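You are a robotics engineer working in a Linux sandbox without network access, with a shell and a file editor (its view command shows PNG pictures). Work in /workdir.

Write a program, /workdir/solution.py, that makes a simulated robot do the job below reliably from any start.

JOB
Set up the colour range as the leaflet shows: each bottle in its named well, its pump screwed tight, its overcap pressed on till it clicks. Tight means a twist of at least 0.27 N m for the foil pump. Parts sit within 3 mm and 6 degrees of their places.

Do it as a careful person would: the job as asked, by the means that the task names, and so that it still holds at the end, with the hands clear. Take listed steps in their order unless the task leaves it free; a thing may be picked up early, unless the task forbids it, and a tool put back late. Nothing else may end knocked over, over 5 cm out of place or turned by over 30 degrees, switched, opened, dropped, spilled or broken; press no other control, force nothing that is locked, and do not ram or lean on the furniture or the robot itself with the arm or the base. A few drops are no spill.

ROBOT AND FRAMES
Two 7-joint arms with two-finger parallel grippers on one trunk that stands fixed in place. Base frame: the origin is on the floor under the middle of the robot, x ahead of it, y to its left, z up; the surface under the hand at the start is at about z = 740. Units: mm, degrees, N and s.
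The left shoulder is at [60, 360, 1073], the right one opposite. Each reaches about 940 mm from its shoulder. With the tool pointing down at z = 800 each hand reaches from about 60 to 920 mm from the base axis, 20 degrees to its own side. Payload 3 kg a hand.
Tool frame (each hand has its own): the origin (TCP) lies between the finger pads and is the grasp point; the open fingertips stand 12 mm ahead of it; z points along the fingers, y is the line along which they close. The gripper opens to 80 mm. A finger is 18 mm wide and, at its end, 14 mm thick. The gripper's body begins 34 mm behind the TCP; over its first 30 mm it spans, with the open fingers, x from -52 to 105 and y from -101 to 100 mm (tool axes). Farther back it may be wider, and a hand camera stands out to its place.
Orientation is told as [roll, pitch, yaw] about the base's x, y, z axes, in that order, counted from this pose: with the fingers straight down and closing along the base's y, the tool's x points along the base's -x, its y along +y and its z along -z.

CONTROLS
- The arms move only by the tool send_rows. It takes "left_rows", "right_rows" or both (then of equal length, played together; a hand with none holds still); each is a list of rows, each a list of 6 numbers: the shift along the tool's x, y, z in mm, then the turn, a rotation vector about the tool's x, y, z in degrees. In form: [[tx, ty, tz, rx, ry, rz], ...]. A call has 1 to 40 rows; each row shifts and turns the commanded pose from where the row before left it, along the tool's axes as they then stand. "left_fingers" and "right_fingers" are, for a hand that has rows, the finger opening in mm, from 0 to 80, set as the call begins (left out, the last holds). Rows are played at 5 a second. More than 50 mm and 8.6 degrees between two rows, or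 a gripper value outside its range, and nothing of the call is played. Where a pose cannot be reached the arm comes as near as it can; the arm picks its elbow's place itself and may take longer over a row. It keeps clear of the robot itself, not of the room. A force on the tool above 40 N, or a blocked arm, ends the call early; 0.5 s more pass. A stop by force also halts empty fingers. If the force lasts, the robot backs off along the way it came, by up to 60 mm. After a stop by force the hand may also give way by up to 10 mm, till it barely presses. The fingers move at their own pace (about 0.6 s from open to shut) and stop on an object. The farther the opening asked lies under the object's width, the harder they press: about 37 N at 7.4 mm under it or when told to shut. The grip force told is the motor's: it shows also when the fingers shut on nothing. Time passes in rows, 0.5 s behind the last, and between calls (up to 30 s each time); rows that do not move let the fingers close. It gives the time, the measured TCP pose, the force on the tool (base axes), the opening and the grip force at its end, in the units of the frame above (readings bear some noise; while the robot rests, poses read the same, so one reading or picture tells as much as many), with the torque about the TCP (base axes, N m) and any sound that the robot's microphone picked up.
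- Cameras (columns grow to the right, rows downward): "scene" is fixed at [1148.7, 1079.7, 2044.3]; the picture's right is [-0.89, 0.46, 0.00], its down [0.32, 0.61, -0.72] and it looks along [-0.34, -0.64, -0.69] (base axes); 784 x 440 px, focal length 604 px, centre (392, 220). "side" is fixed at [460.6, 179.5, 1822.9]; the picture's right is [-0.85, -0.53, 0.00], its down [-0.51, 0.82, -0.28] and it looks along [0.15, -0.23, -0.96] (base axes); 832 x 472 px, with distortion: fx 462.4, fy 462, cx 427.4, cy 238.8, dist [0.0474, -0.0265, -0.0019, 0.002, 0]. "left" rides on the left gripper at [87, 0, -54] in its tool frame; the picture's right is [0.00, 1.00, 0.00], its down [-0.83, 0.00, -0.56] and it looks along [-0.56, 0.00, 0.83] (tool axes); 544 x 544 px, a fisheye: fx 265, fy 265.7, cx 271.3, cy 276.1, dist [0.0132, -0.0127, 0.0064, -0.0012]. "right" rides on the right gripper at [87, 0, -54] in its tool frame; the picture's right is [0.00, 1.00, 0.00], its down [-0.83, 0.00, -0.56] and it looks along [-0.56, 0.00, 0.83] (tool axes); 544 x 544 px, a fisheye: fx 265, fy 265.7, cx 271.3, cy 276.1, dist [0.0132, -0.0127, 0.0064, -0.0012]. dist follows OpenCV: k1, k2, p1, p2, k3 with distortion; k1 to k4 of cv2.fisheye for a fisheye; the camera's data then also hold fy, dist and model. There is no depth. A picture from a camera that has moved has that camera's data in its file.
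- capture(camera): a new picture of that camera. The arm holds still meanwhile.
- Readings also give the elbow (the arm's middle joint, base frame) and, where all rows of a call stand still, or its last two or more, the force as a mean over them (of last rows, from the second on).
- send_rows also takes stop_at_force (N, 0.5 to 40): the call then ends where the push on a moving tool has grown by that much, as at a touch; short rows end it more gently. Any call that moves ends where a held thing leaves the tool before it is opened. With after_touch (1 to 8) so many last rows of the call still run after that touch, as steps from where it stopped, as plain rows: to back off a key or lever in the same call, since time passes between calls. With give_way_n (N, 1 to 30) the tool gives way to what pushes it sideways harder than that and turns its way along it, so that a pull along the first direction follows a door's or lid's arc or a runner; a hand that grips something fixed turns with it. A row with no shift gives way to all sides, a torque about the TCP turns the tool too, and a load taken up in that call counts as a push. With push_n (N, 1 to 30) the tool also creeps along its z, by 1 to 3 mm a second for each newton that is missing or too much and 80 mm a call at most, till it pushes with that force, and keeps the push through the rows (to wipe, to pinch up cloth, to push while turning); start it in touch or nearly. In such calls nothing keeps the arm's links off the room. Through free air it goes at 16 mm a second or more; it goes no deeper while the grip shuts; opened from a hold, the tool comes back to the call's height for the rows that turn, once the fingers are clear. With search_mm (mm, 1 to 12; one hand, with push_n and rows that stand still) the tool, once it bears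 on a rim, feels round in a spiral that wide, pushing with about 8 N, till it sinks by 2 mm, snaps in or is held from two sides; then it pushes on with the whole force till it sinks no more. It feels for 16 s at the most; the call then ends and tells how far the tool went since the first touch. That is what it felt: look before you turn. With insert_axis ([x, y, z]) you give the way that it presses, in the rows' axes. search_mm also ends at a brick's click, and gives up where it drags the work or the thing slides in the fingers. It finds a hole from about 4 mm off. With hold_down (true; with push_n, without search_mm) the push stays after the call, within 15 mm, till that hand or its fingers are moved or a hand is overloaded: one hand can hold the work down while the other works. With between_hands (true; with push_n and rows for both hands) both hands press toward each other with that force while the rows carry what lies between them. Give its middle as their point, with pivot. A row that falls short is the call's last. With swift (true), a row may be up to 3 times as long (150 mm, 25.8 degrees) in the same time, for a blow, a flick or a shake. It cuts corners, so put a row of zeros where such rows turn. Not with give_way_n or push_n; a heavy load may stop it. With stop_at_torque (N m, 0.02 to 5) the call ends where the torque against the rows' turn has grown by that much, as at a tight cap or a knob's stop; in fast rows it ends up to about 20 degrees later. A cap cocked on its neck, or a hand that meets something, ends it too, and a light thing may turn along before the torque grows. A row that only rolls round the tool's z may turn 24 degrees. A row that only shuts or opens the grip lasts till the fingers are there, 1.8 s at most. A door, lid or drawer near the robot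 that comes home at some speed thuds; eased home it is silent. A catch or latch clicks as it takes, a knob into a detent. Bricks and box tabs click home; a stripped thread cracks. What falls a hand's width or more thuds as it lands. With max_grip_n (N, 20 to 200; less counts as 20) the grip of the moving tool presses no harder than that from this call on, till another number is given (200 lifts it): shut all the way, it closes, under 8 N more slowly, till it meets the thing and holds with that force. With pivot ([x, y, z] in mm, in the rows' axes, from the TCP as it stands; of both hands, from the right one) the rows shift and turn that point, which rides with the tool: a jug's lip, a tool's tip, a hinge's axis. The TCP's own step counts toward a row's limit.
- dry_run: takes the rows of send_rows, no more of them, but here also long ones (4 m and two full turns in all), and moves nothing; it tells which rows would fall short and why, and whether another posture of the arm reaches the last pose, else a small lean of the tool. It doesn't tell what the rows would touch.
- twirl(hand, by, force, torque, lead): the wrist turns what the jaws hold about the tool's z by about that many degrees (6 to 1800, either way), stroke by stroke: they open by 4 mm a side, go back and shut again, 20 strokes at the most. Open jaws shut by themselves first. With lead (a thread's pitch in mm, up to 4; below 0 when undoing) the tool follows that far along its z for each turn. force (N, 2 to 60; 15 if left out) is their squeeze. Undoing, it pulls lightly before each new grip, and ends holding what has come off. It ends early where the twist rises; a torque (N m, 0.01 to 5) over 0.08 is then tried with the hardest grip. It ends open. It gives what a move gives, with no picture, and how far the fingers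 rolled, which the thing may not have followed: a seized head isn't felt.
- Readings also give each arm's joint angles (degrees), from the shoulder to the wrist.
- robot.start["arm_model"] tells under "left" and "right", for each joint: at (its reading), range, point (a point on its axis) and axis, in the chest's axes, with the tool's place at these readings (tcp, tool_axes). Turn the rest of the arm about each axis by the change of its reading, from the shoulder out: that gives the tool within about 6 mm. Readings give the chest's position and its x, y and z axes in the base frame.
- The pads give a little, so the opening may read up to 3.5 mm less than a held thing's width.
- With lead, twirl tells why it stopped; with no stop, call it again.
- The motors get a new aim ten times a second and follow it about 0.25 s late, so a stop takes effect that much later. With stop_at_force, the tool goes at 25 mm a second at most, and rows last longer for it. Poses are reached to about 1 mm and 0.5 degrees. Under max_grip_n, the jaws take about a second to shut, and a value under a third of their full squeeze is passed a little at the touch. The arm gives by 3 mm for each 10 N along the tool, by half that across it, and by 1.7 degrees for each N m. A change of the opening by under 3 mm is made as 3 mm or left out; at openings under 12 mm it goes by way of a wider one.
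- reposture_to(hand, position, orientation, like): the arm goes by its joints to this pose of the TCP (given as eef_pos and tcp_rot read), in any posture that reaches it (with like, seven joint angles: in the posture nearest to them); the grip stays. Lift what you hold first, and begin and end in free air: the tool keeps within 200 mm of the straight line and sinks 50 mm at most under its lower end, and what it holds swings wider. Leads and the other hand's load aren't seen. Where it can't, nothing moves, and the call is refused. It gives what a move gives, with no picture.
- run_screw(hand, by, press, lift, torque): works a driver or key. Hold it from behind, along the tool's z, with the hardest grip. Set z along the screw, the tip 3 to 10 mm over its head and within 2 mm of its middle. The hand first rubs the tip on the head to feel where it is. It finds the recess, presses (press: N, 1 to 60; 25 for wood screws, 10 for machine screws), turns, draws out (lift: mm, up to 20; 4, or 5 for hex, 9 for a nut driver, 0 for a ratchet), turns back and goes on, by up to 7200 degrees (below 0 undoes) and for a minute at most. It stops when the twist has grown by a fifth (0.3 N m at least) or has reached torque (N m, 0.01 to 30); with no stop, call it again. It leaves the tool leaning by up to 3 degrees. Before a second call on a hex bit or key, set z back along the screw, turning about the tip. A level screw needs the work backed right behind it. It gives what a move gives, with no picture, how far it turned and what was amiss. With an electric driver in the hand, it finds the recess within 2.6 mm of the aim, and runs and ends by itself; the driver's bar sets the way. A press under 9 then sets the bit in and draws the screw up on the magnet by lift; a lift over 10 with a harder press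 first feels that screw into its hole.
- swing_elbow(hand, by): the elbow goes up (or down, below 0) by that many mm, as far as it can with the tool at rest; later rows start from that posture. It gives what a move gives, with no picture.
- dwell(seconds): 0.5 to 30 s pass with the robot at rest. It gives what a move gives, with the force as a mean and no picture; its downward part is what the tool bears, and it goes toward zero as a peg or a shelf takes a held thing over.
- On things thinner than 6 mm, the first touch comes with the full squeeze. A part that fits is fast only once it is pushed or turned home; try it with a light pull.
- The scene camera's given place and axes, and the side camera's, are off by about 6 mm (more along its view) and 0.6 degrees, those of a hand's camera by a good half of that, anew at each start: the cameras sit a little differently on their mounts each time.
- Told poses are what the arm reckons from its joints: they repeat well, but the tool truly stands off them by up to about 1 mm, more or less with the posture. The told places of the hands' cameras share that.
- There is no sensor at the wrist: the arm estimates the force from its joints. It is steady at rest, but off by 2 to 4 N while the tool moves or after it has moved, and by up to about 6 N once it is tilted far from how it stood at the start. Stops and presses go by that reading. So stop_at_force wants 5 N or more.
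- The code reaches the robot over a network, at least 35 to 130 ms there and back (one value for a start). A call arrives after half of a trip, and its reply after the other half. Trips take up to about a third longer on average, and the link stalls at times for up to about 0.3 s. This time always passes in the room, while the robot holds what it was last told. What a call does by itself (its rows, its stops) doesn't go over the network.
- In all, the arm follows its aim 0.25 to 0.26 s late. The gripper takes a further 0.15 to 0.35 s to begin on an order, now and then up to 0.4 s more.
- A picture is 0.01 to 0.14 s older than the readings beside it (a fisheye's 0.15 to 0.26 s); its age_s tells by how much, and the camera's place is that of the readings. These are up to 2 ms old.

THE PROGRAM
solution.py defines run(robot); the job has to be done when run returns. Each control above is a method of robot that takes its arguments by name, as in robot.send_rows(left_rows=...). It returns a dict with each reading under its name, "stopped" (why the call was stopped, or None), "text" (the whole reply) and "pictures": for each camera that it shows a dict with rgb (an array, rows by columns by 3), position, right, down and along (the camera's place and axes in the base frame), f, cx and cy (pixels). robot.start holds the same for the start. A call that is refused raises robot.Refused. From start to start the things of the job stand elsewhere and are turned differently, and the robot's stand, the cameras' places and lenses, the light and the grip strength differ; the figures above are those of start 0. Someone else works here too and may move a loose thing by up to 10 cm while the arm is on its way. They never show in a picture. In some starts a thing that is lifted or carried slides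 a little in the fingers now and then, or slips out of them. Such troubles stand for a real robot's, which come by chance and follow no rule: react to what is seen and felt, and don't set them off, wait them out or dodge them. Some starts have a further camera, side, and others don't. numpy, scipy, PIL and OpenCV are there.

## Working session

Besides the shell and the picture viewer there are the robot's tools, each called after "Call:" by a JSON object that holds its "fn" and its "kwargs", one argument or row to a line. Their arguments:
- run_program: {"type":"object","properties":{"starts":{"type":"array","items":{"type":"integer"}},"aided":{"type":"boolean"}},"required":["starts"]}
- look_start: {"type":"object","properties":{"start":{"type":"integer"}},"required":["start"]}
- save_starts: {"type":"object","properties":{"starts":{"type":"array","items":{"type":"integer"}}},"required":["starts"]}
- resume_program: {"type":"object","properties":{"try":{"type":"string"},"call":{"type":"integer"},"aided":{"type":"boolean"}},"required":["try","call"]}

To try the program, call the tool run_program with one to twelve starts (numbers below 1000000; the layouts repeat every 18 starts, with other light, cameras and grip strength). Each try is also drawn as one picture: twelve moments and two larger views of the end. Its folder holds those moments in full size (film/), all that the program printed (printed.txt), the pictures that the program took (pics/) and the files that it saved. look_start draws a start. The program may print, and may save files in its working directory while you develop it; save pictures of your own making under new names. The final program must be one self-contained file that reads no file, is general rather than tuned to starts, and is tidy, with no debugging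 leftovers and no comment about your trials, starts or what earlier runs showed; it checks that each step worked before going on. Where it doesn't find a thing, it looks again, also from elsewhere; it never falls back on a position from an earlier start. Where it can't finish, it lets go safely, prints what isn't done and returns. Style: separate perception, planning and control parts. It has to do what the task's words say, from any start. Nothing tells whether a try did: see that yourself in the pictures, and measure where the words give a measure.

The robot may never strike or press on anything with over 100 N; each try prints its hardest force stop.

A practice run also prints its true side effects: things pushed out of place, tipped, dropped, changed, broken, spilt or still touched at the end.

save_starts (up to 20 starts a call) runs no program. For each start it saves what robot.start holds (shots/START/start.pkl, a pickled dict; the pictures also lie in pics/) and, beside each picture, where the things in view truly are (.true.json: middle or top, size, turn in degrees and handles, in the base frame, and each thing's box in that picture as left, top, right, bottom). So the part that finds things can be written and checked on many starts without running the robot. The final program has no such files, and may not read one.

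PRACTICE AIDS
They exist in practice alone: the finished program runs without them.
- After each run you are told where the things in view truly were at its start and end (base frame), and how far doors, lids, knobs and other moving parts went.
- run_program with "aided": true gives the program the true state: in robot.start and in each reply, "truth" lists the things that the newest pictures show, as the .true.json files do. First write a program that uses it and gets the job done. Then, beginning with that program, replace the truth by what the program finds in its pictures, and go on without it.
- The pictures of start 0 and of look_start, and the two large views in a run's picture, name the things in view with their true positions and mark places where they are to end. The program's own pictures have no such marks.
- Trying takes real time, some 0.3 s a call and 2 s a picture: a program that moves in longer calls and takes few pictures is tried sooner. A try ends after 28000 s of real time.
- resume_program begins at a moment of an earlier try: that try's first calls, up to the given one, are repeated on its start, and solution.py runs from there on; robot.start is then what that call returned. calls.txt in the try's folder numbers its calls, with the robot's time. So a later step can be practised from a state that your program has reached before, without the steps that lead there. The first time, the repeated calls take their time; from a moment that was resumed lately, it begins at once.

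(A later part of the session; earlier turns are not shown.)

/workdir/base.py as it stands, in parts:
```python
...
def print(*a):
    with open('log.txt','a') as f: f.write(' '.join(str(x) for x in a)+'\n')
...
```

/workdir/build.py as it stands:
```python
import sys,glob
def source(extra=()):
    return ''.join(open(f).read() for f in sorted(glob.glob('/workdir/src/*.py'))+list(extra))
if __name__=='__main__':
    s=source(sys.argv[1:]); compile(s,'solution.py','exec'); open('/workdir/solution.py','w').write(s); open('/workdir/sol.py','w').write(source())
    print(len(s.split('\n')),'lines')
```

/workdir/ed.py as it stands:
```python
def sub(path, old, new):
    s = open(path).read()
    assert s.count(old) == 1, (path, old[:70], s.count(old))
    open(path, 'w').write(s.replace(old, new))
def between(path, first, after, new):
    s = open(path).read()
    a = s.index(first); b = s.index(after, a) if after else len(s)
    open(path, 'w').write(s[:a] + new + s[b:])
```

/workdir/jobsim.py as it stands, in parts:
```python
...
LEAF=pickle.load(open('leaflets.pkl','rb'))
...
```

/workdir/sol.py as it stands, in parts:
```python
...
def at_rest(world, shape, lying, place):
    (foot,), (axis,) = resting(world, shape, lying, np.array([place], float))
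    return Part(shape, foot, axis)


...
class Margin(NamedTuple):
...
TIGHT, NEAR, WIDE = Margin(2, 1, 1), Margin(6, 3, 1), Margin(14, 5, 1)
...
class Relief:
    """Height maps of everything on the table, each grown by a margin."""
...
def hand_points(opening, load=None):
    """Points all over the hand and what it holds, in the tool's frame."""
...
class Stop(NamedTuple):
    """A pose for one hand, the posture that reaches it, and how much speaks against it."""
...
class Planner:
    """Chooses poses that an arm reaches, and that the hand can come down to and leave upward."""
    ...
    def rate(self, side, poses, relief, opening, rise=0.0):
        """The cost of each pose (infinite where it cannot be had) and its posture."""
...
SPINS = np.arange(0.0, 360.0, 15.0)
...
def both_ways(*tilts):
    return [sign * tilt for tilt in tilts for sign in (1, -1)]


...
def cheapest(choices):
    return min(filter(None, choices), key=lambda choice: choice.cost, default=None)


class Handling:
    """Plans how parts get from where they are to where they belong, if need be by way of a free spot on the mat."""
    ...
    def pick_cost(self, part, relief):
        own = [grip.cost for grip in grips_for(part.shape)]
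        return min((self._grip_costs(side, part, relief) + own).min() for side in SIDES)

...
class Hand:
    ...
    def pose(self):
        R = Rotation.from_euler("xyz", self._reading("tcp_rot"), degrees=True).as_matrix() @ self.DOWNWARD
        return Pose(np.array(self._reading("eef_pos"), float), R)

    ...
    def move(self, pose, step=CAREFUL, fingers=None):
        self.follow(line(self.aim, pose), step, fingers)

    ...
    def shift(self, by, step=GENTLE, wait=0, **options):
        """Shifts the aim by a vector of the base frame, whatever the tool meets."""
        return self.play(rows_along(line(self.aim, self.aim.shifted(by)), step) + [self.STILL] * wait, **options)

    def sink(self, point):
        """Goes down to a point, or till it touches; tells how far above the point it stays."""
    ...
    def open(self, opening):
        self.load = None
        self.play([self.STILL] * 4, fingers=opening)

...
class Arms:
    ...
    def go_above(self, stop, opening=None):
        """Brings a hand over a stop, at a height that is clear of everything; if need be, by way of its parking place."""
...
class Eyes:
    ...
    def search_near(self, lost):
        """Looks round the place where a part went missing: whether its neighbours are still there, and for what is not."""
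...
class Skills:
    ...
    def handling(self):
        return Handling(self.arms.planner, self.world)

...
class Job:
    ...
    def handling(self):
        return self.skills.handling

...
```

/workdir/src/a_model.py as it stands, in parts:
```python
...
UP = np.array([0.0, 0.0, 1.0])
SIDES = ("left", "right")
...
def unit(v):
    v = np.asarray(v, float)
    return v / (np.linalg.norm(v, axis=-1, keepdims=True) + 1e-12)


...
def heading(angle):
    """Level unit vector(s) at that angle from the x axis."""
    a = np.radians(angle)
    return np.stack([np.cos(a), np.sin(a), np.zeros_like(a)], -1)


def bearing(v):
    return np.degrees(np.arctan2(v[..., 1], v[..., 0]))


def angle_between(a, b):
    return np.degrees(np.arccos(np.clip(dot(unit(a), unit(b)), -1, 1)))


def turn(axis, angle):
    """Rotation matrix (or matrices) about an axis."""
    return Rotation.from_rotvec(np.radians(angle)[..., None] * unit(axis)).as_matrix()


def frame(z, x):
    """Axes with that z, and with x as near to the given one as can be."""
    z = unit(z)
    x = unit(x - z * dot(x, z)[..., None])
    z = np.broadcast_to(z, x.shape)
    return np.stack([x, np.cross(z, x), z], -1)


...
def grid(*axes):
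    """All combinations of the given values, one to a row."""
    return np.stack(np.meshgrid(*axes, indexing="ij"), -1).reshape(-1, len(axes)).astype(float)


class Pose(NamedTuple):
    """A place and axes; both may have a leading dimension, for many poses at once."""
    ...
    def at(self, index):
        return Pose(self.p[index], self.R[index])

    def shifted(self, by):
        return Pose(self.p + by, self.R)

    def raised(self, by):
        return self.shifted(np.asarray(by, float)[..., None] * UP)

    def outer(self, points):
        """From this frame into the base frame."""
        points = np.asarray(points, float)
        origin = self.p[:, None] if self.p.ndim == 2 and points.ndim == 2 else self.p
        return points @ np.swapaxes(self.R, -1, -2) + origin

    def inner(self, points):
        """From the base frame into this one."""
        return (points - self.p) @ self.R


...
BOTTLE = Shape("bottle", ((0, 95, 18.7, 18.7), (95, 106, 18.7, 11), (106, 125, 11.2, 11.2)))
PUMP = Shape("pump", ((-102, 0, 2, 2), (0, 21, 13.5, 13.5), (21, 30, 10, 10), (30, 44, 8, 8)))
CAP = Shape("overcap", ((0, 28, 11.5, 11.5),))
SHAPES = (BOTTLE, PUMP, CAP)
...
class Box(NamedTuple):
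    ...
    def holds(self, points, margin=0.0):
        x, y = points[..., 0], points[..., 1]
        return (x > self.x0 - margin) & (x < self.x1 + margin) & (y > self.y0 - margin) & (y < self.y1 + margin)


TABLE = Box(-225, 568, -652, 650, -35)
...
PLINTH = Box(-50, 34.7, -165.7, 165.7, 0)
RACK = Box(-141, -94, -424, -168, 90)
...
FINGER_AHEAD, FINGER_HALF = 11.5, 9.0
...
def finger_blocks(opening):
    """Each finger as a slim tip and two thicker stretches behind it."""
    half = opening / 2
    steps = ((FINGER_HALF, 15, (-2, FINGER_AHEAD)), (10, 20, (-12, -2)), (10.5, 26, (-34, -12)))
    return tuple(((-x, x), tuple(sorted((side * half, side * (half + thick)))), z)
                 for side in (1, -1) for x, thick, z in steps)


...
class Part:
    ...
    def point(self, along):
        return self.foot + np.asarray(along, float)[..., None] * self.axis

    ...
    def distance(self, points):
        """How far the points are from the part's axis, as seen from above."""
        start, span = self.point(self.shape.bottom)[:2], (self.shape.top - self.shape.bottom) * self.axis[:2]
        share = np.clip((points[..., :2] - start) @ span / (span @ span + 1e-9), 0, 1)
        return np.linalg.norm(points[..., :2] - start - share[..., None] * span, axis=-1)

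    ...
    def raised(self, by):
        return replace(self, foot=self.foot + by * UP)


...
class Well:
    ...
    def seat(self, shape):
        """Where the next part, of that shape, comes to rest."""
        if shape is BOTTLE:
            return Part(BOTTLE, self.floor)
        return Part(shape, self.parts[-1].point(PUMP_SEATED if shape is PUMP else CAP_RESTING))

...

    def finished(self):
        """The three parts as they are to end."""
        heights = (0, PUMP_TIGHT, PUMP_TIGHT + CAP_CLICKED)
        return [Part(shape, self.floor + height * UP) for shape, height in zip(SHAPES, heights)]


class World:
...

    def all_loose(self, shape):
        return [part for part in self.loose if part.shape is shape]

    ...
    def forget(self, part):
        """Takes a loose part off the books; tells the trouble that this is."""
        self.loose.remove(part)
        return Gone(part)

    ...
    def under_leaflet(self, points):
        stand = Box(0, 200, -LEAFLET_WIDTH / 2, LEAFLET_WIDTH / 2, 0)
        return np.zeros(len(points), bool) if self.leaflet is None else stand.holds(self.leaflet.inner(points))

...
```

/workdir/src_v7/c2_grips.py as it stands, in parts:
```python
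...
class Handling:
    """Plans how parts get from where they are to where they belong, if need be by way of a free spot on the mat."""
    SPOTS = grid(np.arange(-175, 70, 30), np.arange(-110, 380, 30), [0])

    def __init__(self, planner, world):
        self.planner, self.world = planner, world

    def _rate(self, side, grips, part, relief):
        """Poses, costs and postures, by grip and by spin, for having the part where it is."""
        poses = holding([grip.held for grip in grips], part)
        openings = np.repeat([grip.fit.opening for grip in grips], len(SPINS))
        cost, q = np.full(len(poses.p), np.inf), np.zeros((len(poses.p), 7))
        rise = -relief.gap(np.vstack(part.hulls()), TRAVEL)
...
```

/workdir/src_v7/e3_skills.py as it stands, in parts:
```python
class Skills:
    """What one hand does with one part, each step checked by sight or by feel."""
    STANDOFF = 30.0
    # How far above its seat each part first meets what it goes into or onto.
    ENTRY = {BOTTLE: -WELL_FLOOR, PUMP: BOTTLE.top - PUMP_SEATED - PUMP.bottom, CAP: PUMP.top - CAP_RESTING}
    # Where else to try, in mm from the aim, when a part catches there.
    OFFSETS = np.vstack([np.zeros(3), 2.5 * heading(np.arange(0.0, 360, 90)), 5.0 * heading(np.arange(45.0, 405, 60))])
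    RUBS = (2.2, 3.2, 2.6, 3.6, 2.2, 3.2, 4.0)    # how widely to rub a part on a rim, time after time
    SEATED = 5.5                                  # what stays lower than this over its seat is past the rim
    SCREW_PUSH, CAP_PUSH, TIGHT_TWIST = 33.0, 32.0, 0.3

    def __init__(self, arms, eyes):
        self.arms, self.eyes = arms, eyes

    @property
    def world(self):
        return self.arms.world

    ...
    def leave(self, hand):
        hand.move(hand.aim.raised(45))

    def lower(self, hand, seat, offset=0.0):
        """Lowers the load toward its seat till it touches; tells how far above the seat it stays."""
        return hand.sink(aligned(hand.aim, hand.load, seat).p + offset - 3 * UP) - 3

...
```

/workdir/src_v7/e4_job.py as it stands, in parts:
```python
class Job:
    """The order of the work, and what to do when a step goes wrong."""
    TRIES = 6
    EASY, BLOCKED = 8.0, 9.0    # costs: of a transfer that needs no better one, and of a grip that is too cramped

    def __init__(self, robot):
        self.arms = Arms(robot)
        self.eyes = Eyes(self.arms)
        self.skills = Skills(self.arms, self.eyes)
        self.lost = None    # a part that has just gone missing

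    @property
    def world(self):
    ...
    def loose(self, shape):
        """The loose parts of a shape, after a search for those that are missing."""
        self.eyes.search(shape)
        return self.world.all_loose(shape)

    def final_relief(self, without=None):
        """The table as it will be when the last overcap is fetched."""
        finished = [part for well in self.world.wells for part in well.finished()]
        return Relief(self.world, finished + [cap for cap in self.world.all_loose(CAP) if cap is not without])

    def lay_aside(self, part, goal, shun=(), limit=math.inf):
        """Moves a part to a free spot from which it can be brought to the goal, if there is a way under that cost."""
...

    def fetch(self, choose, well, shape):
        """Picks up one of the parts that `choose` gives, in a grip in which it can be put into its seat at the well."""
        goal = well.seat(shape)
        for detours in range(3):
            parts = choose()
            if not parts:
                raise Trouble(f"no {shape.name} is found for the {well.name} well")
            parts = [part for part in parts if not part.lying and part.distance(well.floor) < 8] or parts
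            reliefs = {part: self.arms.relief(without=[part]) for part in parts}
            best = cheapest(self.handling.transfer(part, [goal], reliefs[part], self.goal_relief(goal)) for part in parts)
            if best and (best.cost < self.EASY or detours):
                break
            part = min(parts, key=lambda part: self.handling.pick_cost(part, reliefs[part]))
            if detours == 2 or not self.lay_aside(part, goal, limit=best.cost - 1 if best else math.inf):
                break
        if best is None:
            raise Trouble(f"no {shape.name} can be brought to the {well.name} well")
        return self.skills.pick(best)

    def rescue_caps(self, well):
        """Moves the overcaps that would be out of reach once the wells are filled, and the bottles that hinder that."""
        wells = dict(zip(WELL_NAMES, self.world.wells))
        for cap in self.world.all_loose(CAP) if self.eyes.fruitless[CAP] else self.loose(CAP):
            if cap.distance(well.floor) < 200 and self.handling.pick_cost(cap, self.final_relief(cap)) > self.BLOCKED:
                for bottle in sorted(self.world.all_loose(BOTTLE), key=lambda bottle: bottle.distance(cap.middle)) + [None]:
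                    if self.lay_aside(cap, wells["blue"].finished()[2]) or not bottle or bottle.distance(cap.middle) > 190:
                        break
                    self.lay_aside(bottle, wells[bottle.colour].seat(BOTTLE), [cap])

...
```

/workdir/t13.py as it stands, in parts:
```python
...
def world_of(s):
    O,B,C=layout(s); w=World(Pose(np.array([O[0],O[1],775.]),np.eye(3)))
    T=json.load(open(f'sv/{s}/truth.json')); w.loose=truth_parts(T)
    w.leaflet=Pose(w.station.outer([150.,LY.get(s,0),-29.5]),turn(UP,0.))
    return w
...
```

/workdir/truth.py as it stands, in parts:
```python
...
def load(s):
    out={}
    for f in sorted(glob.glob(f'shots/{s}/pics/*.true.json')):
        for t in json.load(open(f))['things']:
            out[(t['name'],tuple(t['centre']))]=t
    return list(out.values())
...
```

```bash
cd /workdir && cat > t48.py <<'E'
import sys; args=sys.argv[1:]; sys.argv=sys.argv[:1]
from jobsim import *
def state(s,shape):
    w=t13.world_of(s); l=LEAF[s]; w.leaflet=Pose(*l) if l is not None else Pose(w.station.outer([140.,0,-29.5]),np.eye(3))
    pumps=w.all_loose(PUMP); w.loose={BOTTLE:pumps,PUMP:pumps[3:],CAP:[]}[shape]; w.searched=True
    for i,well in enumerate(w.wells):
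        well.parts=well.finished()[:{BOTTLE:int(i<3),PUMP:1+(i<2),CAP:2+(i<2)}[shape]]; well.tight=len(well.parts)>1; well.clicked=len(well.parts)>2
    return w
def possible(w,p):
    core=p.point(np.linspace(p.shape.bottom*.6+3,p.shape.top-3,9)); L=w.station.inner(core); body=w.station.inner(p.point(np.linspace(3,p.shape.top-3,9))); r=p.shape.radius*.7
    if RACK.holds(body,r).any() or RACK.holds(L).any() or w.under_leaflet(core+[r,0,0]).any() or not TABLE.holds(w.station.inner(p.middle)): return False
    if any(q.distance(core).min()<q.shape.radius+r*.7 for q in w.parts if q.shape is BOTTLE): return False
    on=PLINTH.holds(w.station.inner(p.middle))
    return on or not PLINTH.holds(body,r).any()
if __name__=='__main__':
  s=int(args[0]); pl=Planner(t13.start)
  for shape in [SHAPES[int(k)] for k in args[1]]:
    w=state(s,shape); H=Handling(pl,w); R=Relief(w,w.parts); dead=[]
    print(shape.name,'y from +240 to -330')
    for x in range(150,-201,-25):
        row=''
        for y in range(240,-331,-30):
            n=k=0
            for a in ((0,45,90,135) if shape is CAP else (0,45,90,135,180,270)):
                p=at_rest(w,shape,True,[*w.station.outer([x,y,0])[:2],a])
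                if not possible(w,p): continue
                n+=1
                if not np.isfinite(H.pick_cost(p,R)): k+=1; dead.append((x,y,a))
            row+=' '+(' ' if not n else '.' if not k else '#' if k==n else str(int(10*k/n)))
        print('%5d'%x,row,flush=True)
    pickle.dump(dead,open(f'dead_{s}_{shape.name}.pkl','wb'))
E
export OMP_NUM_THREADS=1 OPENBLAS_NUM_THREADS=1; (python t48.py 10 01 > j1.txt 2>&1 &) ; time python t48.py 10 2 > j2.txt 2>&1; sleep 100; cat j1.txt j2.txt; awk '{print}' found.txt | sed -E 's/(black|white|blue|amber|clear) //' | sort | sed -E 's/\.[0-9]\b//g; s/ \[[^]]*\] \[/ [/; s/, /,/g' | awk '{a[$1]=a[$1]" "$2} END{for(k in a)print k,a[k]}'
```

```text
bottle y from +240 to -330
  150  6 5 # # # # # # # #           6 7 6 3 .
  125  4 6 # # # # # # # # # # # # 6 4 3 3 3 3
  100  . . 5 # # # # # # # # # # 7 2 . . . . .
   75  . 2 2 3 5 # # # # # # # 5 3 4 2 . . . .
   50  . . . . # # # # # # # # # . . . . . . .
   25  . . . .       #   3 . . . . . 3 . . . .
    0  . . 5         .   . . 1 5 . 5 5 5 3 3 3
  -25  . . 5 .       .   . . 3 5 .     7 5 5 5
  -50  . . .         . . . . 5 5 .     # # # #
  -75  . . . . # # # # # # # # # # # # # # # #
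 -100  . . . . 5 # # # 5 5 # #                
 -125  . . . . . . . . . . 1 1 3 5            
 -150  . . . . . . . . . . . . . .            
 -175  . . . . . . . . . . . . . . . # # # # #
 -200  . . . . . . . . . . . . . . . 5 7 7 7 5
pump y from +240 to -330
  150  6 # # # # # # # # # # # # # # 8 8 1 . .
  125  8 # # # # # # # # # # # # # # # # 5 5 5
  100  1 2 6 # # # # # # # # # # 8 6 1 . . . .
   75  . 1 6 8 # # # # # # # # # # 4 1 . . . .
   50  . 1 6 # # # # # # # # # # # 6 1 . . . .
   25  1 2 # #   #   #   5   #   # # 4 1 . . 3
    0  . 2 #     #   #   #   #     # 6 5 3 6 6
  -25  1 2 # #   8   5   5   #   # # # # # 8 8
  -50  . . 5     .   .   .   # # # # # # # # #
  -75  . . 2 # # # # # # # # # # # # # # # # #
 -100  . . 1 1 6 3 6 3 6 3 6 6 7 #            
 -125  . . . . . . . . . . . 6 8 #            
 -150  . . . . . . . . . . . 1 5 #            
 -175  . . . . . . . . . . . . 4 6 7 # # # # #
 -200  . . . . . . . . . . . . 1 5 6 8 8 8 8 8
overcap y from +240 to -330
  150  2 5 # # # # # # # # # # # # # 5 5 . . .
  125  5 # # # # # # # # # # # # # # # 7 5 5 5
  100  . . 5 # # # # # # # # # 7 5 5 . . . . .
   75  . . . 5 7 7 # # # # # # 5 5 . . . . . .
   50  . . . # # # # # # # # # # # . . . . . .
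   25  . . . 6 # # # # # # # # # 6 . . . . . .
    0  . . .     #   #   #   #     # 5 5 . . .
  -25  . . . 6 # # # # . # . # # # # 5 5 . . .
  -50  . . .                       # # # 5 5 5
  -75  . . . 2 5 5 5 5 5 5 5 # # # # # # # # #
 -100  . . . . . . . . . . . 5 5 #            
 -125  . . . . . . . . . . . . . #            
 -150  . . . . . . . . . . . . . 7 # # # # # #
 -175  . . . . . . . . . . . . . . . . 5 5 # #
 -200  . . . . . . . . . . . . . . . . . 2 2 2
overcap  [94,322,-13] [-68,-172,-13] [-102,275,-13] [-130,200,-13] [100,102,-13] [-199,-75,-13] [-38,248,-13] [47,281,-13] [-205,273,-18] [-205,273,-18] [-205,273,-18] [-205,273,-18] [-120,94,-13] [-175,151,-13] [-175,151,-13] [-175,151,-13] [-175,151,-13] [-175,151,-13] [-189,124,-13] [-209,274,-13] [-0,62,127] [-1,61,127] [-106,136,-11] [-109,307,-11] [-163,268,-11] [-180,402,-11] [-2,2,127] [-2,130,127] [-3,-62,137] [-4,3,127] [-63,-191,-11] [0,0,127] [0,0,127] [2,-130,127] [2,62,127] [30,176,-11] [-44,-150,11] [-42,150,11] [-71,215,-13] [-153,268,-13] [14,-32,11] [29,551,-23] [-187,292,-13] [-138,157,-13] [-86,334,-13] [-32,327,-13] [-167,285,-13] [49,272,-13] [-108,40,-13] [-153,62,-13] [-76,352,-13] [78,167,-13] [61,91,-13] [66,278,-13] [-208,211,-13] [-66,-172,-13] [77,177,-13]
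pump  [-84,-96,-11] [-164,-116,64] [-20,-97,13] [-35,87,13] [-0,68,128] [-118,-195,112] [-118,-195,112] [-118,-195,112] [-118,-345,112] [-118,-346,112] [-118,-345,112] [-118,-245,112] [-118,-295,112] [-121,-246,112] [-122,-244,112] [-123,-196,112] [-4,63,128] [0,64,118] [-40,-62,-3] [-48,-274,-11] [-125,147,-11] [-171,-15,-11] [24,104,13] [-153,144,-11] [-37,369,-11] [-157,-1,-11] [-102,24,-11]
bottle  [-31,258,-6] [-93,337,-6] [48,221,-6] [-99,254,-6] [-123,233,-6] [-0,127,45] [-0,127,45] [-0,-0,45] [-0,127,45] [-0,0,45] [-0,-0,45] [-115,-46,37] [-118,182,37] [-133,371,37] [-141,129,37] [-169,259,37] [-40,330,37] [-42,11,62] [-73,3,37] [-73,147,37] [-83,189,37] [0,-128,45] [0,128,45] [0,64,45] [0,64,45] [0,128,45] [0,128,45] [39,429,37] [75,219,37] [75,220,37] [127,-54,-16] [40,503,-16] [63,289,-6] [-33,88,18]
real	0m41.153s
user	0m36.438s
sys	0m4.456s
```

```bash
cd /workdir && for d in runs/03[0-6]*; do if ! grep -q INJECT $d/log.txt 2>/dev/null; then echo "${d:5:3} N"; grep -h slipped $d/printed.txt | sed -E 's/.*(bottle|pump|overcap) slipped.*/all \1/'; fi; done | sort | uniq -c; cat src/b2_parts.py | sed -n 74,182p
```

```text
     12 030 N
     12 032 N
     12 033 N
     12 036 N
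      8 all bottle
      6 all overcap
      1 all pump
def resting(world, shape, lying, places):
    """Feet and axes of parts at rest; each row of places is the middle's x and y, and the axis's bearing.

    A lying part bridges the ground's steps: it bears on one point before its point of balance and on one behind it.
    """
    middles = np.c_[places[:, :2], np.zeros(len(places))]
    if not lying:
        return middles + world.ground(middles)[:, None] * UP, np.tile(UP, (len(places), 1))
    axes, balance = heading(places[:, 2]), np.mean(shape.widest[:2])
    bearers = [np.linspace((a + 2, ra), (b - 2, rb), 2 + 4 * (b - a > 50)) for a, b, ra, rb in shape.sections]
    along, radius = np.vstack(bearers + [[(balance - 1, shape.radius), (balance + 1, shape.radius)]]).T
    heights = world.ground(middles[:, None] + (along[:, None] - shape.top / 2) * axes[:, None]) + radius
    rear, front = np.nonzero((along[:, None] < balance) & (along > balance))
    slopes = (heights[:, front] - heights[:, rear]) / (along[front] - along[rear])
    levels = heights[:, rear] + slopes * (balance - along[rear])
    slope, level = (values[np.arange(len(places)), levels.argmax(1), None] for values in (slopes, levels))
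    tilted = unit(axes + slope * UP)
    return middles + (balance - shape.top / 2) * axes + level * UP - balance * tilted, tilted


def at_rest(world, shape, lying, place):
    (foot,), (axis,) = resting(world, shape, lying, np.array([place], float))
    return Part(shape, foot, axis)


def peaks(scores, size, count):
    """Indices of the highest local maxima."""
    tops = np.argwhere(scores == ndimage.maximum_filter(scores, size))
    return tops[np.argsort(-scores[tuple(tops.T)])[:count]]


def candidates(world, shape, lying, views, area):
    """Rough places (x, y, bearing) within an area of the station where the views suggest such a part."""
    cell = 3.5
    xs, ys = np.arange(area.x0, area.x1, cell), np.arange(area.y0, area.y1, cell)
    local = grid(xs, ys, [0])
    spots = world.station.outer(local)
    free = TABLE.holds(local) & ~WALLS[0].holds(local, 35) & ~RACK.holds(local) & ~world.under_leaflet(spots)
    for part in world.parts:
        free &= part.distance(spots) > part.shape.radius
    if not lying:
        scores = np.zeros(len(spots))
        scores[free] = evidence(shape, *resting(world, shape, False, spots[free]), views, shape.top / 5, SOFT)
        return spots.reshape(len(xs), len(ys), 3)[tuple(peaks(scores.reshape(len(xs), -1), 9, 14).T)]
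    # A lying part shows as two parallel edges: score thin slices of its longest section, then add them up along it.
    a, b, radius, _ = max(shape.sections, key=lambda section: section[1] - section[0])
    piece = Shape("slice", ((-1, 1, radius, radius),))
    middles = spots[free] * [1, 1, 0] + (world.ground(spots[free]) + shape.radius)[:, None] * UP
    bearings = np.arange(0, 180, 7.5 if b - a > 50 else 15)
    maps, sides = [], np.zeros((len(spots), 2), np.float32)
    for angle in bearings:
        sides[free] = supports(piece, middles, heading(angle) @ world.station.R.T, views, blur=SOFT)[0]
        steps = np.linspace(-0.45, 0.45, 21)[:, None] * (b - a) / cell * heading(angle)[:2]
        kernel = np.histogram2d(*steps.T, bins=[np.arange(-15.5, 16)] * 2)[0] / len(steps)
        maps.append(cv2.filter2D(sides.reshape(len(xs), len(ys), 2), -1, kernel).min(-1))
    k, i, j = peaks(np.array(maps), (3, 5, 5), 400).T
    flips, slides = grid((0, 180), np.linspace(-0.3, 0.3, 9) * (b - a) + (shape.top - a - b) / 2).T
    angles = bearings[k, None] + flips + bearing(world.station.R[:, 0])
    places = np.dstack([(spots[i * len(ys) + j, None] + heading(angles) * slides[:, None])[..., :2], angles])
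    scores = evidence(shape, *resting(world, shape, True, places.reshape(-1, 3)), views, 9, SOFT).reshape(len(k), -1)
    places, chosen = places[np.arange(len(k)), scores.argmax(1)], []
    for place in places[np.argsort(-scores.max(1))]:
        if sum(np.linalg.norm(place[:2] - other[:2]) < 15 for other in chosen) < 2:
            chosen.append(place)
    return chosen[:24]


def find_parts(world, shape, lying, views, area):
    """The tracings of parts, not yet known, that the views suggest to lie or to stand in the area."""
    def score(places):
        return evidence(shape, *resting(world, shape, lying, places), views, 9, SOFT)

    places = [climb(score, place, [5, 5, (25 if shape is CAP else 7) * lying], 3)[0]
              for place in candidates(world, shape, lying, views, area)]
    found = [refit(at_rest(world, shape, lying, place), views, 3.0, world.parts) for place in places]
    return [tracing for tracing in found if not world.knows(tracing.part)]


def white_spots(world, views, area):
    """Places over an area of the station that look, from all sides, like a small white thing such as a pump's head."""
    axes = np.arange(area.x0, area.x1, 5.0), np.arange(area.y0, area.y1, 5.0), np.arange(TABLE.top + 8, 175, 5.0)
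    spots = world.station.outer(grid(*axes))
    total, count = np.zeros(len(spots)), np.zeros(len(spots))
    for view in views:
        distance = np.linalg.norm(spots - view.pose.p, axis=1)
        near = np.flatnonzero((distance > 130) & (distance < 450))
        white, pixels = np.log(view.rgb.min(2) + np.float32(20)), view.project(spots[near])
        standing_out = np.clip(cv2.GaussianBlur(white, (0, 0), 3) - cv2.GaussianBlur(white, (0, 0), 12), -0.1, 0.3)
        total[near] += view.sees(pixels) * view.sample(standing_out, pixels)
        count[near] += view.sees(pixels)
    scores = (total / (count + 1) * (count > 1) * (spots[:, 2] > world.ground(spots) + 4)).reshape(*map(len, axes))
    tops = tuple(peaks(scores, 5, 150).T)
    spots = spots.reshape(*scores.shape, 3)[tops][scores[tops] > 0]
    known = [part.point(part.shape.top - 12) for part in world.parts]
    return [spot for spot in spots[~world.under_leaflet(spots)] if all(np.linalg.norm(spot - top) > 18 for top in known)]


def find_leaning_pumps(world, views, area):
    """The tracings of pumps, not yet known, that the views suggest to point any way at all."""
    rise = np.linspace(-0.5, 1, 300)[:, None]
    axes = np.sqrt(1 - rise ** 2) * heading(np.arange(len(rise)) * 137.5) + rise * UP
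    guesses = []
    for spot in white_spots(world, views, area)[:30]:
        feet = spot - 33 * axes
        scores = evidence(PUMP._replace(sections=PUMP.sections[1:]), feet, axes, views)
        scores[(feet + PUMP.bottom * axes)[:, 2] < world.station.p[2] + TABLE.top - 15] = -1
        guesses.append((scores.max(), Part(PUMP, feet[scores.argmax()], axes[scores.argmax()])))
    found = [refit_freely(pump, views, world.parts) for _, pump in sorted(guesses, key=lambda guess: -guess[0])[:6]]
    return [tracing for tracing in found if len(tracing.traces) > 1 and not world.knows(tracing.part)]
```

```bash
cd /workdir && cat > src/c3_shove.py <<'E'


class Shove(NamedTuple):
    """A straight push along the ground with the shut fingers."""
    part: Part
    start: Stop
    stroke: np.ndarray
    cost: float


class Shoving:
    """Plans how a part that lies where no grip fits is pushed out into the open."""
    PITCHES, ROLLS, GAPS = [0] + both_ways(15, 30, 45, 60), (0, 14, -14), (13.0, 20.0, 30.0)
    HEIGHTS = (0.25, 0.8, 1.45)     # of the fingertips over the part's underside, in radii
    SLIDING = Margin(8, 4, 4)

    def __init__(self, handling, part):
        self.handling, self.planner, self.world, self.part = handling, handling.planner, handling.world, part
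        self.before = Relief(self.world, self.world.parts)
        self.around = Relief(self.world, [other for other in self.world.parts if other is not part])

    def best(self):
        """The cheapest shove, or None."""
        ways = heading(np.arange(0, 360, 15.0)) @ self.world.station.R.T
        return cheapest(self._along(way, run) for way in ways if (run := self._run(way)))

    def _run(self, way):
        """How far the part has to go that way till it can be picked up; None if it is stopped or nears the brink before."""
        part, world = self.part, self.world
        core = part.point(np.linspace(9, part.shape.top - 9, 8))
        for run in range(10, 370, 10):
            middle = part.middle + run * way
            if self.around.gap(core + run * way, self.SLIDING) < 0:
                break
            if run % 30 == 0 and TABLE.holds(world.station.inner(middle), -45):
                rest = at_rest(world, part.shape, part.lying, [*middle[:2], bearing(part.axis)])
                if self.handling.pick_cost(rest, self.around) < 12:
                    return run + 15
        return None

    def _starts(self, way):
        """Poses with the fingertips behind the part, and what speaks against each."""
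        part, radius = self.part, self.part.shape.radius
        pitch, roll, spin, gap, height = grid(self.PITCHES, self.ROLLS, SPINS, self.GAPS, self.HEIGHTS).T
        R = frame(-UP, heading(spin)) @ turn([0, 1, 0], pitch) @ turn([1, 0, 0], roll)
        slant = math.radians(angle_between(part.axis, way))
        depth = 1 / max(abs(math.cos(slant)) / (part.shape.top / 2), math.sin(slant) / radius)
        places = part.middle - (depth + gap)[:, None] * way - FINGER_AHEAD * R[:, :, 2] * [1, 1, 0]
        tips = np.vstack([grid(*block) for block in finger_blocks(0.0)])
        return Pose(places, R).raised((height - 1) * radius - (R[:, 2] @ tips.T).min(1)), np.abs(pitch) / 30 + 2 * height

    def _along(self, way, run):
        """The best shove that takes the part so far that way, or None."""
        (poses, extra), body = self._starts(way), hand_points(0.0)
        stroke = (run + self.GAPS[0]) * way
        shares = np.linspace(0, 1, math.ceil(run / 10))
        for relief, share in [(self.before, 0.0)] + [(self.around, share) for share in shares]:
            free = relief.gap(poses.shifted(share * stroke).outer(body), TIGHT) >= 0
            poses, extra = poses.at(free), extra[free]
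        choices = []
        for side in SIDES if len(extra) else ():
            costs, postures = zip(*(self.planner.rate(side, poses.shifted(share * stroke), self.around, 0.0)
                                    for share in np.linspace(0, 1, 4)))
            cost = np.max(costs, 0) + extra + 2 * np.abs(np.diff(postures, axis=0)).max((0, 2)) + run / 40
            index = int(cost.argmin())
            if np.isfinite(cost[index]):
                choices.append(Shove(self.part, Stop(side, poses.at(index), postures[0][index], 0.0), stroke, cost[index]))
        return cheapest(choices)
E
python build.py; cat > t49.py <<'E'
import sys; A=sys.argv[1:]; sys.argv=sys.argv[:1]
from t48 import *
s=10; pl=Planner(t13.start); shape=SHAPES[int(A[0])]
w=state(s,shape); H=Handling(pl,w); dead=pickle.load(open(f'dead_{s}_{shape.name}.pkl','rb'))
dead=[d for d in dead if d[1]>-215 or shape is PUMP]
rng=np.random.default_rng(1); L=list(w.loose)
for x,y,a in sorted([dead[i] for i in rng.permutation(len(dead))[:int(A[1])]]+[(73,-89,82)]):
    p=at_rest(w,shape,True,[*w.station.outer([x,y,0])[:2],a]); w.loose=L+[p]; t0=time.time()
    b=Shoving(H,p).best()
    print((x,y,a), b and (b.start.side[0],b.stroke[:2].round().tolist(),round(float(b.cost),1),'tilt',round(float(angle_between(b.start.pose.R[:,2],-UP))),'z',round(float(b.start.pose.p[2]-p.middle[2]))),'t',round(time.time()-t0),flush=True)
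E
export OMP_NUM_THREADS=1 OPENBLAS_NUM_THREADS=1; (timeout 560 python t49.py 0 28 > j1.txt 2>&1 &) ; timeout 560 python t49.py 2 36 > j2.txt 2>&1; sleep 15; cat j1.txt; echo; cat j2.txt
```

```text
2486 lines
(-75, 120, 270) ('l', [23.0, 85.0], 3.0, 'tilt', 20, 'z', 3) t 8
(50, 0, 90) ('r', [38.0, 143.0], 16.0, 'tilt', 47, 'z', 25) t 2
(50, 30, 270) None t 2
(50, 60, 270) None t 2
(50, 90, 90) None t 2
(50, 120, 90) None t 3
(73, -89, 82) ('r', [-0.0, -118.0], 5.3, 'tilt', 15, 'z', -1) t 4
(75, 0, 90) None t 2
(75, 30, 270) None t 2
(75, 60, 270) None t 3
(75, 120, 270) ('l', [0.0, 88.0], 13.5, 'tilt', 20, 'z', 25) t 4
(100, -150, 90) ('r', [-0.0, -58.0], 2.8, 'tilt', 0, 'z', 8) t 7
(100, -120, 135) ('r', [-31.0, -114.0], 3.4, 'tilt', 0, 'z', -3) t 2
(100, -30, 90) ('r', [-0.0, -178.0], 8.8, 'tilt', 14, 'z', 23) t 3
(100, 0, 135) ('r', [-0.0, -238.0], 16.5, 'tilt', 0, 'z', 20) t 1
(100, 60, 135) ('r', [0.0, 178.0], 15.3, 'tilt', 14, 'z', 23) t 1
(100, 120, 90) ('l', [0.0, 88.0], 6.5, 'tilt', 14, 'z', 23) t 4
(100, 150, 270) ('l', [-41.0, 41.0], 6.2, 'tilt', 20, 'z', 25) t 5
(125, -210, 90) ('r', [-41.0, 41.0], 3.4, 'tilt', 20, 'z', 13) t 9
(125, -90, 90) ('r', [-31.0, -114.0], 13.8, 'tilt', 20, 'z', 25) t 2
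(125, -60, 270) ('r', [-0.0, -388.0], 14.9, 'tilt', 15, 'z', 22) t 2
(125, 120, 270) ('l', [0.0, 328.0], 13.4, 'tilt', 20, 'z', 25) t 3
(125, 150, 270) ('l', [0.0, 298.0], 12.5, 'tilt', 20, 'z', 25) t 3
(125, 210, 90) ('l', [41.0, 41.0], 2.9, 'tilt', 14, 'z', 11) t 10
(150, -210, 135) ('r', [-41.0, 41.0], 2.4, 'tilt', 20, 'z', 3) t 7
(150, -210, 180) ('r', [56.0, -15.0], 2.9, 'tilt', 14, 'z', 11) t 9
(150, 150, 270) None t 3
(150, 180, 270) None t 3
(150, 240, 180) ('l', [56.0, 15.0], 2.9, 'tilt', 14, 'z', 11) t 6

(-150, -150, 90) ('l', [41.0, 41.0], 4.7, 'tilt', 47, 'z', 8) t 8
(-125, -150, 135) ('r', [50.0, 29.0], 13.7, 'tilt', 60, 'z', 19) t 3
(-100, -90, 90) ('r', [0.0, 58.0], 4.5, 'tilt', 45, 'z', 12) t 6
(-75, 30, 45) ('r', [0.0, 178.0], 5.5, 'tilt', 20, 'z', 8) t 6
(-25, -180, 0) None t 3
(-25, 30, 90) None t 3
(-25, 60, 90) None t 3
(25, 30, 135) None t 3
(25, 60, 90) None t 3
(50, -90, 90) None t 3
(50, -60, 90) None t 3
(73, -89, 82) None t 4
(75, -90, 0) None t 3
(75, -60, 0) None t 3
(75, -60, 135) None t 3
(75, 30, 90) None t 4
(75, 60, 0) None t 3
(75, 120, 90) ('l', [-23.0, 85.0], 13.0, 'tilt', 20, 'z', 22) t 4
(100, -180, 135) ('r', [0.0, 58.0], 1.7, 'tilt', 14, 'z', 6) t 8
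(100, -60, 135) None t 3
(100, -30, 45) ('r', [-0.0, -118.0], 16.0, 'tilt', 0, 'z', 17) t 2
(100, -30, 135) None t 3
(100, 90, 45) ('l', [0.0, 148.0], 20.5, 'tilt', 0, 'z', 17) t 4
(100, 120, 135) ('l', [0.0, 118.0], 8.0, 'tilt', 0, 'z', 17) t 3
(100, 150, 0) ('l', [0.0, 58.0], 5.7, 'tilt', 0, 'z', 17) t 5
(125, -210, 0) ('r', [41.0, -41.0], 4.2, 'tilt', 14, 'z', 20) t 4
(125, -180, 45) None t 2
(125, 0, 135) None t 1
(125, 90, 45) None t 1
(150, -30, 90) None t 1
(150, 0, 90) None t 1
(150, 30, 135) None t 0
(150, 60, 90) None t 1
(150, 150, 90) None t 1
(150, 150, 135) None t 1
(150, 180, 90) None t 2
(150, 180, 135) None t 1
```

```bash
cd /workdir && python - <<'E'
from ed import *
f='src/c3_shove.py'
sub(f,'''        self.before = Relief(self.world, self.world.parts)
        self.around = Relief(self.world, [other for other in self.world.parts if other is not part])
''','''        others = [other for other in self.world.parts if other is not part]
        self.before, self.around = Relief(self.world, self.world.parts), Relief(self.world, others)
        self.later = Relief(self.world, others + self.world.finished())
''')
sub(f,"self.handling.pick_cost(rest, self.around) < 12","self.handling.pick_cost(rest, self.later) < Handling.CRAMPED")
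sub(f,"grid(self.PITCHES, self.ROLLS, SPINS, self.GAPS","grid(self.PITCHES, self.ROLLS, np.arange(0, 360, 7.5), self.GAPS")
sub('src/c2_grips.py','''    SPOTS = grid(np.arange(-175, 70, 30), np.arange(-110, 380, 30), [0])
''','''    SPOTS = grid(np.arange(-175, 70, 30), np.arange(-110, 380, 30), [0])
    EASY, CRAMPED = 8.0, 9.0    # costs: of a transfer that needs no better one, and of a grip that has too little room
''')
f='src/e4_job.py'
sub(f,'''    EASY, BLOCKED = 8.0, 9.0    # costs: of a transfer that needs no better one, and of a grip that is too cramped
''','')
sub(f,"best.cost < self.EASY","best.cost < Handling.EASY")
sub(f,"> self.BLOCKED","> Handling.CRAMPED")
sub(f,'''        finished = [part for well in self.world.wells for part in well.finished()]
        return Relief(self.world, finished + [cap''','''        return Relief(self.world, self.world.finished() + [cap''')
sub('src/a_model.py','''    def all_loose(self, shape):''','''    def finished(self):
        return [part for well in self.wells for part in well.finished()]

    def all_loose(self, shape):''')
sub('t49.py',"dead=[d for","if len(A)>2:\n    for well in w.wells: well.parts=[] if len(well.parts)==1 else well.parts\ndead=[d for")
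sub('t49.py',"    b=Shoving(H,p).best()","    if np.isfinite(H.pick_cost(p,Relief(w,L+[q for well in w.wells for q in well.parts]))): print((x,y,a),'free'); continue\n    b=Shoving(H,p).best()")
E
python build.py; export OMP_NUM_THREADS=1 OPENBLAS_NUM_THREADS=1; (timeout 560 python t49.py 0 28 e > j1.txt 2>&1 &) ; timeout 560 python t49.py 1 30 e > j2.txt 2>&1; sleep 15; cat j1.txt | tr -d "',"; echo; cat j2.txt | tr -d "',"
```

```text
2489 lines
(-75 120 270) (l [23.0 85.0] 3.0 tilt 20 z 3) t 72
(50 0 90) (r [0.0 178.0] 7.4 tilt 14 z 23) t 24
(50 30 270) (r [0.0 178.0] 7.7 tilt 14 z 23) t 26
(50 60 270) (r [0.0 148.0] 6.9 tilt 14 z 23) t 29
(50 90 90) (r [0.0 88.0] 5.0 tilt 14 z 23) t 22
(50 120 90) (r [0.0 58.0] 4.2 tilt 14 z 23) t 34
(73 -89 82) (r [-0.0 -118.0] 3.3 tilt 0 z -3) t 30
(75 0 90) (r [0.0 148.0] 4.1 tilt 14 z 1) t 25

(-200 -330 0) None t 0
(-175 -120 270) (l [41.0 41.0] 2.2 tilt 20 z 6) t 23
(-75 120 45) (l [0.0 118.0] 3.8 tilt 20 z 6) t 10
(-50 -300 90) (r [89.0 -154.0] 10.0 tilt 33 z 23) t 7
(-25 -240 90) (r [62.0 -62.0] 4.7 tilt 30 z 12) t 11
(-25 -210 90) (r [76.0 -44.0] 6.1 tilt 33 z 23) t 5
(0 -300 180) (r [0.0 58.0] 1.7 tilt 0 z 1) t 36
(25 -210 45) free
(25 -90 90) free
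(50 -90 270) (r [-0.0 -118.0] 7.7 tilt 20 z 23) t 4
(50 90 90) None t 3
(50 180 270) (l [-29.0 50.0] 3.8 tilt 20 z 6) t 9
(73 -89 82) (r [-0.0 -208.0] 5.6 tilt 14 z 5) t 15
(75 -210 45) free
(75 -90 135) free
(100 -150 45) free
(100 90 45) (l [0.0 208.0] 17.2 tilt 0 z 18) t 3
(100 90 90) None t 4
(100 120 45) (l [0.0 178.0] 9.7 tilt 0 z 18) t 4
(100 120 90) (l [0.0 118.0] 8.3 tilt 0 z 18) t 3
(100 120 270) (l [0.0 178.0] 10.0 tilt 0 z 18) t 5
(125 -330 270) (r [41.0 41.0] 4.1 tilt 14 z 21) t 70
(125 -210 90) (r [44.0 -76.0] 4.9 tilt 14 z 21) t 11
(125 -120 0) (r [-0.0 -358.0] 11.9 tilt 14 z 21) t 2
(125 -60 0) None t 1
(125 90 270) None t 1
(150 -240 0) (r [59.0 -102.0] 5.0 tilt 20 z 14) t 11
(150 -240 135) (r [44.0 -76.0] 4.2 tilt 20 z 14) t 12
(150 -180 90) None t 0
(150 30 90) None t 1
(150 30 270) None t 1
```

```bash
cd /workdir && python - <<'E'
from ed import *
f='src/c3_shove.py'
between(f,'    def best(self):','    def _run(self, way):','''    def best(self):
        """The cheapest of the shortest few shoves, or None."""
        ways = heading(np.arange(0, 360, 15.0)) @ self.world.station.R.T
        strokes = sorted((run * way for way in ways if (run := self._run(way))), key=np.linalg.norm)
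        return cheapest(itertools.islice(filter(None, map(self._by, strokes)), 4))

''')
sub(f,"return run + 15","return run + 30")
sub(f,'''        """How far the part has to go that way till it can be picked up; None if it is stopped or nears the brink before."""''','''        """How far the fingers have to go that way till the part can be picked up; None if it is stopped before."""''')
sub(f,"np.abs(pitch) / 30 + 2 * height","np.abs(pitch) / 30 + 4 * height")
s=open(f).read(); i=s.index('    def _along')
open(f,'w').write(s[:i]+'''    def _by(self, stroke):
        """The best shove by that stroke, or None."""
        (poses, extra), body, run = self._starts(unit(stroke)), hand_points(0.0), np.linalg.norm(stroke)
        stages = [(self.before, 0.0)] + [(self.around, share) for share in np.linspace(0, 1, math.ceil(run / 12))]
        kept = np.argsort(extra)
        for points, most in ((body[::13], 1500), (body, 400)):
            for relief, share in stages:
                kept = kept[relief.gap(poses.at(kept).shifted(share * stroke).outer(points), TIGHT) >= 0]
            kept = kept[:most]
        choices = []
        for side in SIDES if len(kept) else ():
            costs, postures = zip(*(self.planner.rate(side, poses.at(kept).shifted(share * stroke), self.around, 0.0)
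                                    for share in np.linspace(0, 1, 2 + int(run // 100))))
            cost = np.max(costs, 0) + extra[kept] + 2 * np.abs(np.diff(postures, axis=0)).max((0, 2)) + run / 40
            index = int(cost.argmin())
            if np.isfinite(cost[index]):
                choices.append(Shove(self.part, Stop(side, poses.at(kept[index]), postures[0][index], 0.0), stroke, cost[index]))
        return cheapest(choices)
''')

sub('src/e3_skills.py','''    def lower(self, hand, seat, offset=0.0):''','''    def shove(self, shove):
        """Pushes a part along the ground, no harder than a loose thing needs. Where it rolls to has to be seen anew."""
        hand = self.arms.go_above(shove.start, 0.0)
        hand.move(shove.start.pose.raised(self.STANDOFF))
        start = hand.pose
        if hand.sink(shove.start.pose.p) < 2:
            hand.shift(shove.stroke, 5.0, wait=1, stop_at_force=self.SHOVE_PUSH)
            hand.shift(-4 * unit(shove.stroke))
        self.world.forget(shove.part)
        self.leave(hand)
        return replace(shove.part, foot=shove.part.foot + (hand.pose.p - start.p) * [1, 1, 0])

    def lower(self, hand, seat, offset=0.0):''')
sub('src/e3_skills.py',"SCREW_PUSH, CAP_PUSH, TIGHT_TWIST = 33.0, 32.0, 0.3","SHOVE_PUSH, SCREW_PUSH, CAP_PUSH, TIGHT_TWIST = 12.0, 33.0, 32.0, 0.3")
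f='src/e4_job.py'
sub(f,'''    def fetch(self, choose, well, shape):
        """Picks up one of the parts that `choose` gives, in a grip in which it can be put into its seat at the well."""
        goal = well.seat(shape)
''','''    def make_room(self, part, spared):
        """Takes the bare bottle that is nearest to the part out of its well, if there is one nearby."""
        near = [well for well in self.world.wells if len(well.parts) == 1 and well is not spared and part.distance(well.floor) < 160]
        if not near:
            return False
        well = min(near, key=lambda well: part.distance(well.floor))
        self.world.loose.append(well.parts.pop())
        return self.lay_aside(self.world.loose[-1], well.seat(BOTTLE), [part])

    def free_up(self, choose, well):
        """While no grip fits any of the parts that `choose` gives, pushes one into the open, or makes room to do so."""
        for _ in range(8):
            parts = choose()
            if not parts or any(self.handling.pick_cost(part, self.arms.relief(without=[part])) < math.inf for part in parts):
                return
            shove = cheapest(Shoving(self.handling, part).best() for part in parts)
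            if shove:
                self.eyes.search_near(self.skills.shove(shove))
            elif not self.make_room(parts[0], well):
                return

    def fetch(self, choose, well, shape):
        """Picks up one of the parts that `choose` gives, in a grip in which it can be put into its seat at the well."""
        self.free_up(choose, well)
        goal = well.seat(shape)
''')
E
python build.py; export OMP_NUM_THREADS=1 OPENBLAS_NUM_THREADS=1; (timeout 560 python t49.py 0 28 e > j1.txt 2>&1 &) ; timeout 560 python t49.py 0 28 > j2.txt 2>&1; sleep 45; paste j1.txt j2.txt | tr -d "',"; grep -n "def name_bottles" -A16 src/b4_looks.py
```

```text
2525 lines
(-75 120 270) (l [23.0 87.0] 4.1 tilt 20 z 3) t 7	(-75 120 270) (l [23.0 87.0] 4.1 tilt 20 z 3) t 4
(50 0 90) (r [0.0 180.0] 13.4 tilt 14 z 1) t 8	(50 0 90) (r [39.0 145.0] 19.5 tilt 47 z 25) t 2
(50 30 270) (r [0.0 180.0] 13.4 tilt 14 z 1) t 9	(50 30 270) None t 2
(50 60 270) (r [0.0 150.0] 12.6 tilt 14 z 1) t 7	(50 60 270) None t 2
(50 90 90) (r [0.0 90.0] 11.1 tilt 14 z 1) t 5	(50 90 90) None t 2
(50 120 90) (l [30.0 52.0] 14.9 tilt 14 z 23) t 5	(50 120 90) None t 2
(73 -89 82) (r [-0.0 -120.0] 4.3 tilt 0 z -3) t 8	(73 -89 82) (r [-0.0 -120.0] 5.9 tilt 14 z 1) t 3
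(75 0 90) (r [0.0 150.0] 5.1 tilt 14 z 1) t 12	(75 0 90) (r [0.0 150.0] 17.9 tilt 20 z 25) t 3
(75 30 270) (r [0.0 180.0] 6.0 tilt 14 z 1) t 11	(75 30 270) None t 2
(75 60 270) (r [0.0 150.0] 5.2 tilt 14 z 1) t 11	(75 60 270) None t 3
(75 12(75 120 270) (r [-44.0 76.0] 2.5 tilt 14 z 1) t 53	(75 120 270) (l [0.0 90.0] 17.2 tilt 20 z 25) t 3
50 90) (r [-0.0 -60.0] 2.7 tilt 0 z -3) t 4	(100 -150 90) (r [-0.0 -60.0] 3.2 tilt 20 z 3) t 4
(100 -120 135) (r [-0.0 -120.0] 4.7 tilt 20 z 3) t 4	(100 -120 135) (r [-0.0 -120.0] 5.2 tilt 20 z 3) t 3
(100 -30 90) (r [-0.0 -180.0] 6.1 tilt 0 z -3) t 7	(100 -30 90) (r [-0.0 -180.0] 12.2 tilt 14 z 23) t 3
(100 0 135) (r [0.0 240.0] 8.3 tilt 20 z 3) t 3	(100 0 135) (r [-0.0 -240.0] 19.8 tilt 0 z 20) t 2
(100 60 135) (r [0.0 180.0] 6.8 tilt 20 z 3) t 3	(100 60 135) (r [0.0 180.0] 18.7 tilt 14 z 23) t 2
(100 120 90) (r [-42.0 42.0] 3.4 tilt 15 z -1) t 2	(100 120 90) (r [0.0 90.0] 10.1 tilt 14 z 23) t 4
(100 150 270) (r [-42.0 42.0] 3.3 tilt 20 z 3) t 3	(100 150 270) (l [-42.0 42.0] 9.9 tilt 20 z 25) t 2
(125 -210 90) (r [-42.0 42.0] 5.0 tilt 20 z 3) t 3	(125 -210 90) (r [-42.0 42.0] 5.0 tilt 20 z 3) t 4
(125 -90 90) (r [-31.0 -116.0] 8.6 tilt 20 z 13) t 4	(125 -90 90) (r [-31.0 -116.0] 17.1 tilt 20 z 25) t 3
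(125 -60 270) (r [-31.0 -116.0] 9.2 tilt 33 z 14) t 5	(125 -60 270) (r [-0.0 -390.0] 18.0 tilt 15 z 22) t 2
(125 120 270) (l [39.0 145.0] 7.7 tilt 15 z 10) t 3	(125 120 270) (l [0.0 330.0] 16.6 tilt 20 z 25) t 3
	(125 150 270) (l [0.0 300.0] 15.8 tilt 20 z 25) t 3
	(125 210 90) (l [42.0 42.0] 5.0 tilt 14 z 11) t 4
	(150 -210 135) (r [-52.0 30.0] 4.9 tilt 45 z 0) t 5
	(150 -210 180) (r [45.0 -78.0] 9.0 tilt 15 z 22) t 6
	(150 150 270) (l [0.0 240.0] 14.3 tilt 20 z 25) t 2
	(150 180 270) (l [0.0 210.0] 19.4 tilt 20 z 25) t 3
	(150 240 180) (l [58.0 16.0] 5.2 tilt 14 z 11) t 4
27:def name_bottles(world):
28-    """Shares out the colours that are not yet in the wells among the loose bottles. Once all are named, the names stay."""
29-    bottles = world.all_loose(BOTTLE)
30-    free = [i for i, well in enumerate(world.wells) if not well.has(BOTTLE)]
31-    if bottles:
32-        for row, column in zip(*linear_sum_assignment([bottle.tints[free] for bottle in bottles])):
33-            bottles[row].colour = WELL_NAMES[free[column]]
34-            if not world.missing(BOTTLE):
35-                bottles[row].tints = 100.0 * (np.array(WELL_NAMES) != bottles[row].colour)
36-
37-
38-def openness(cap, view):
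39-    """How much more of the ground shows through an overcap's far end than through its two walls; and how far to trust it."""
40-    ray = cap.middle - view.pose.p
41-    onward = cap.axis * np.sign(dot(ray, cap.axis))
42-    sideways = unit(np.cross(onward, ray))
43-    below = np.cross(sideways, onward)
```

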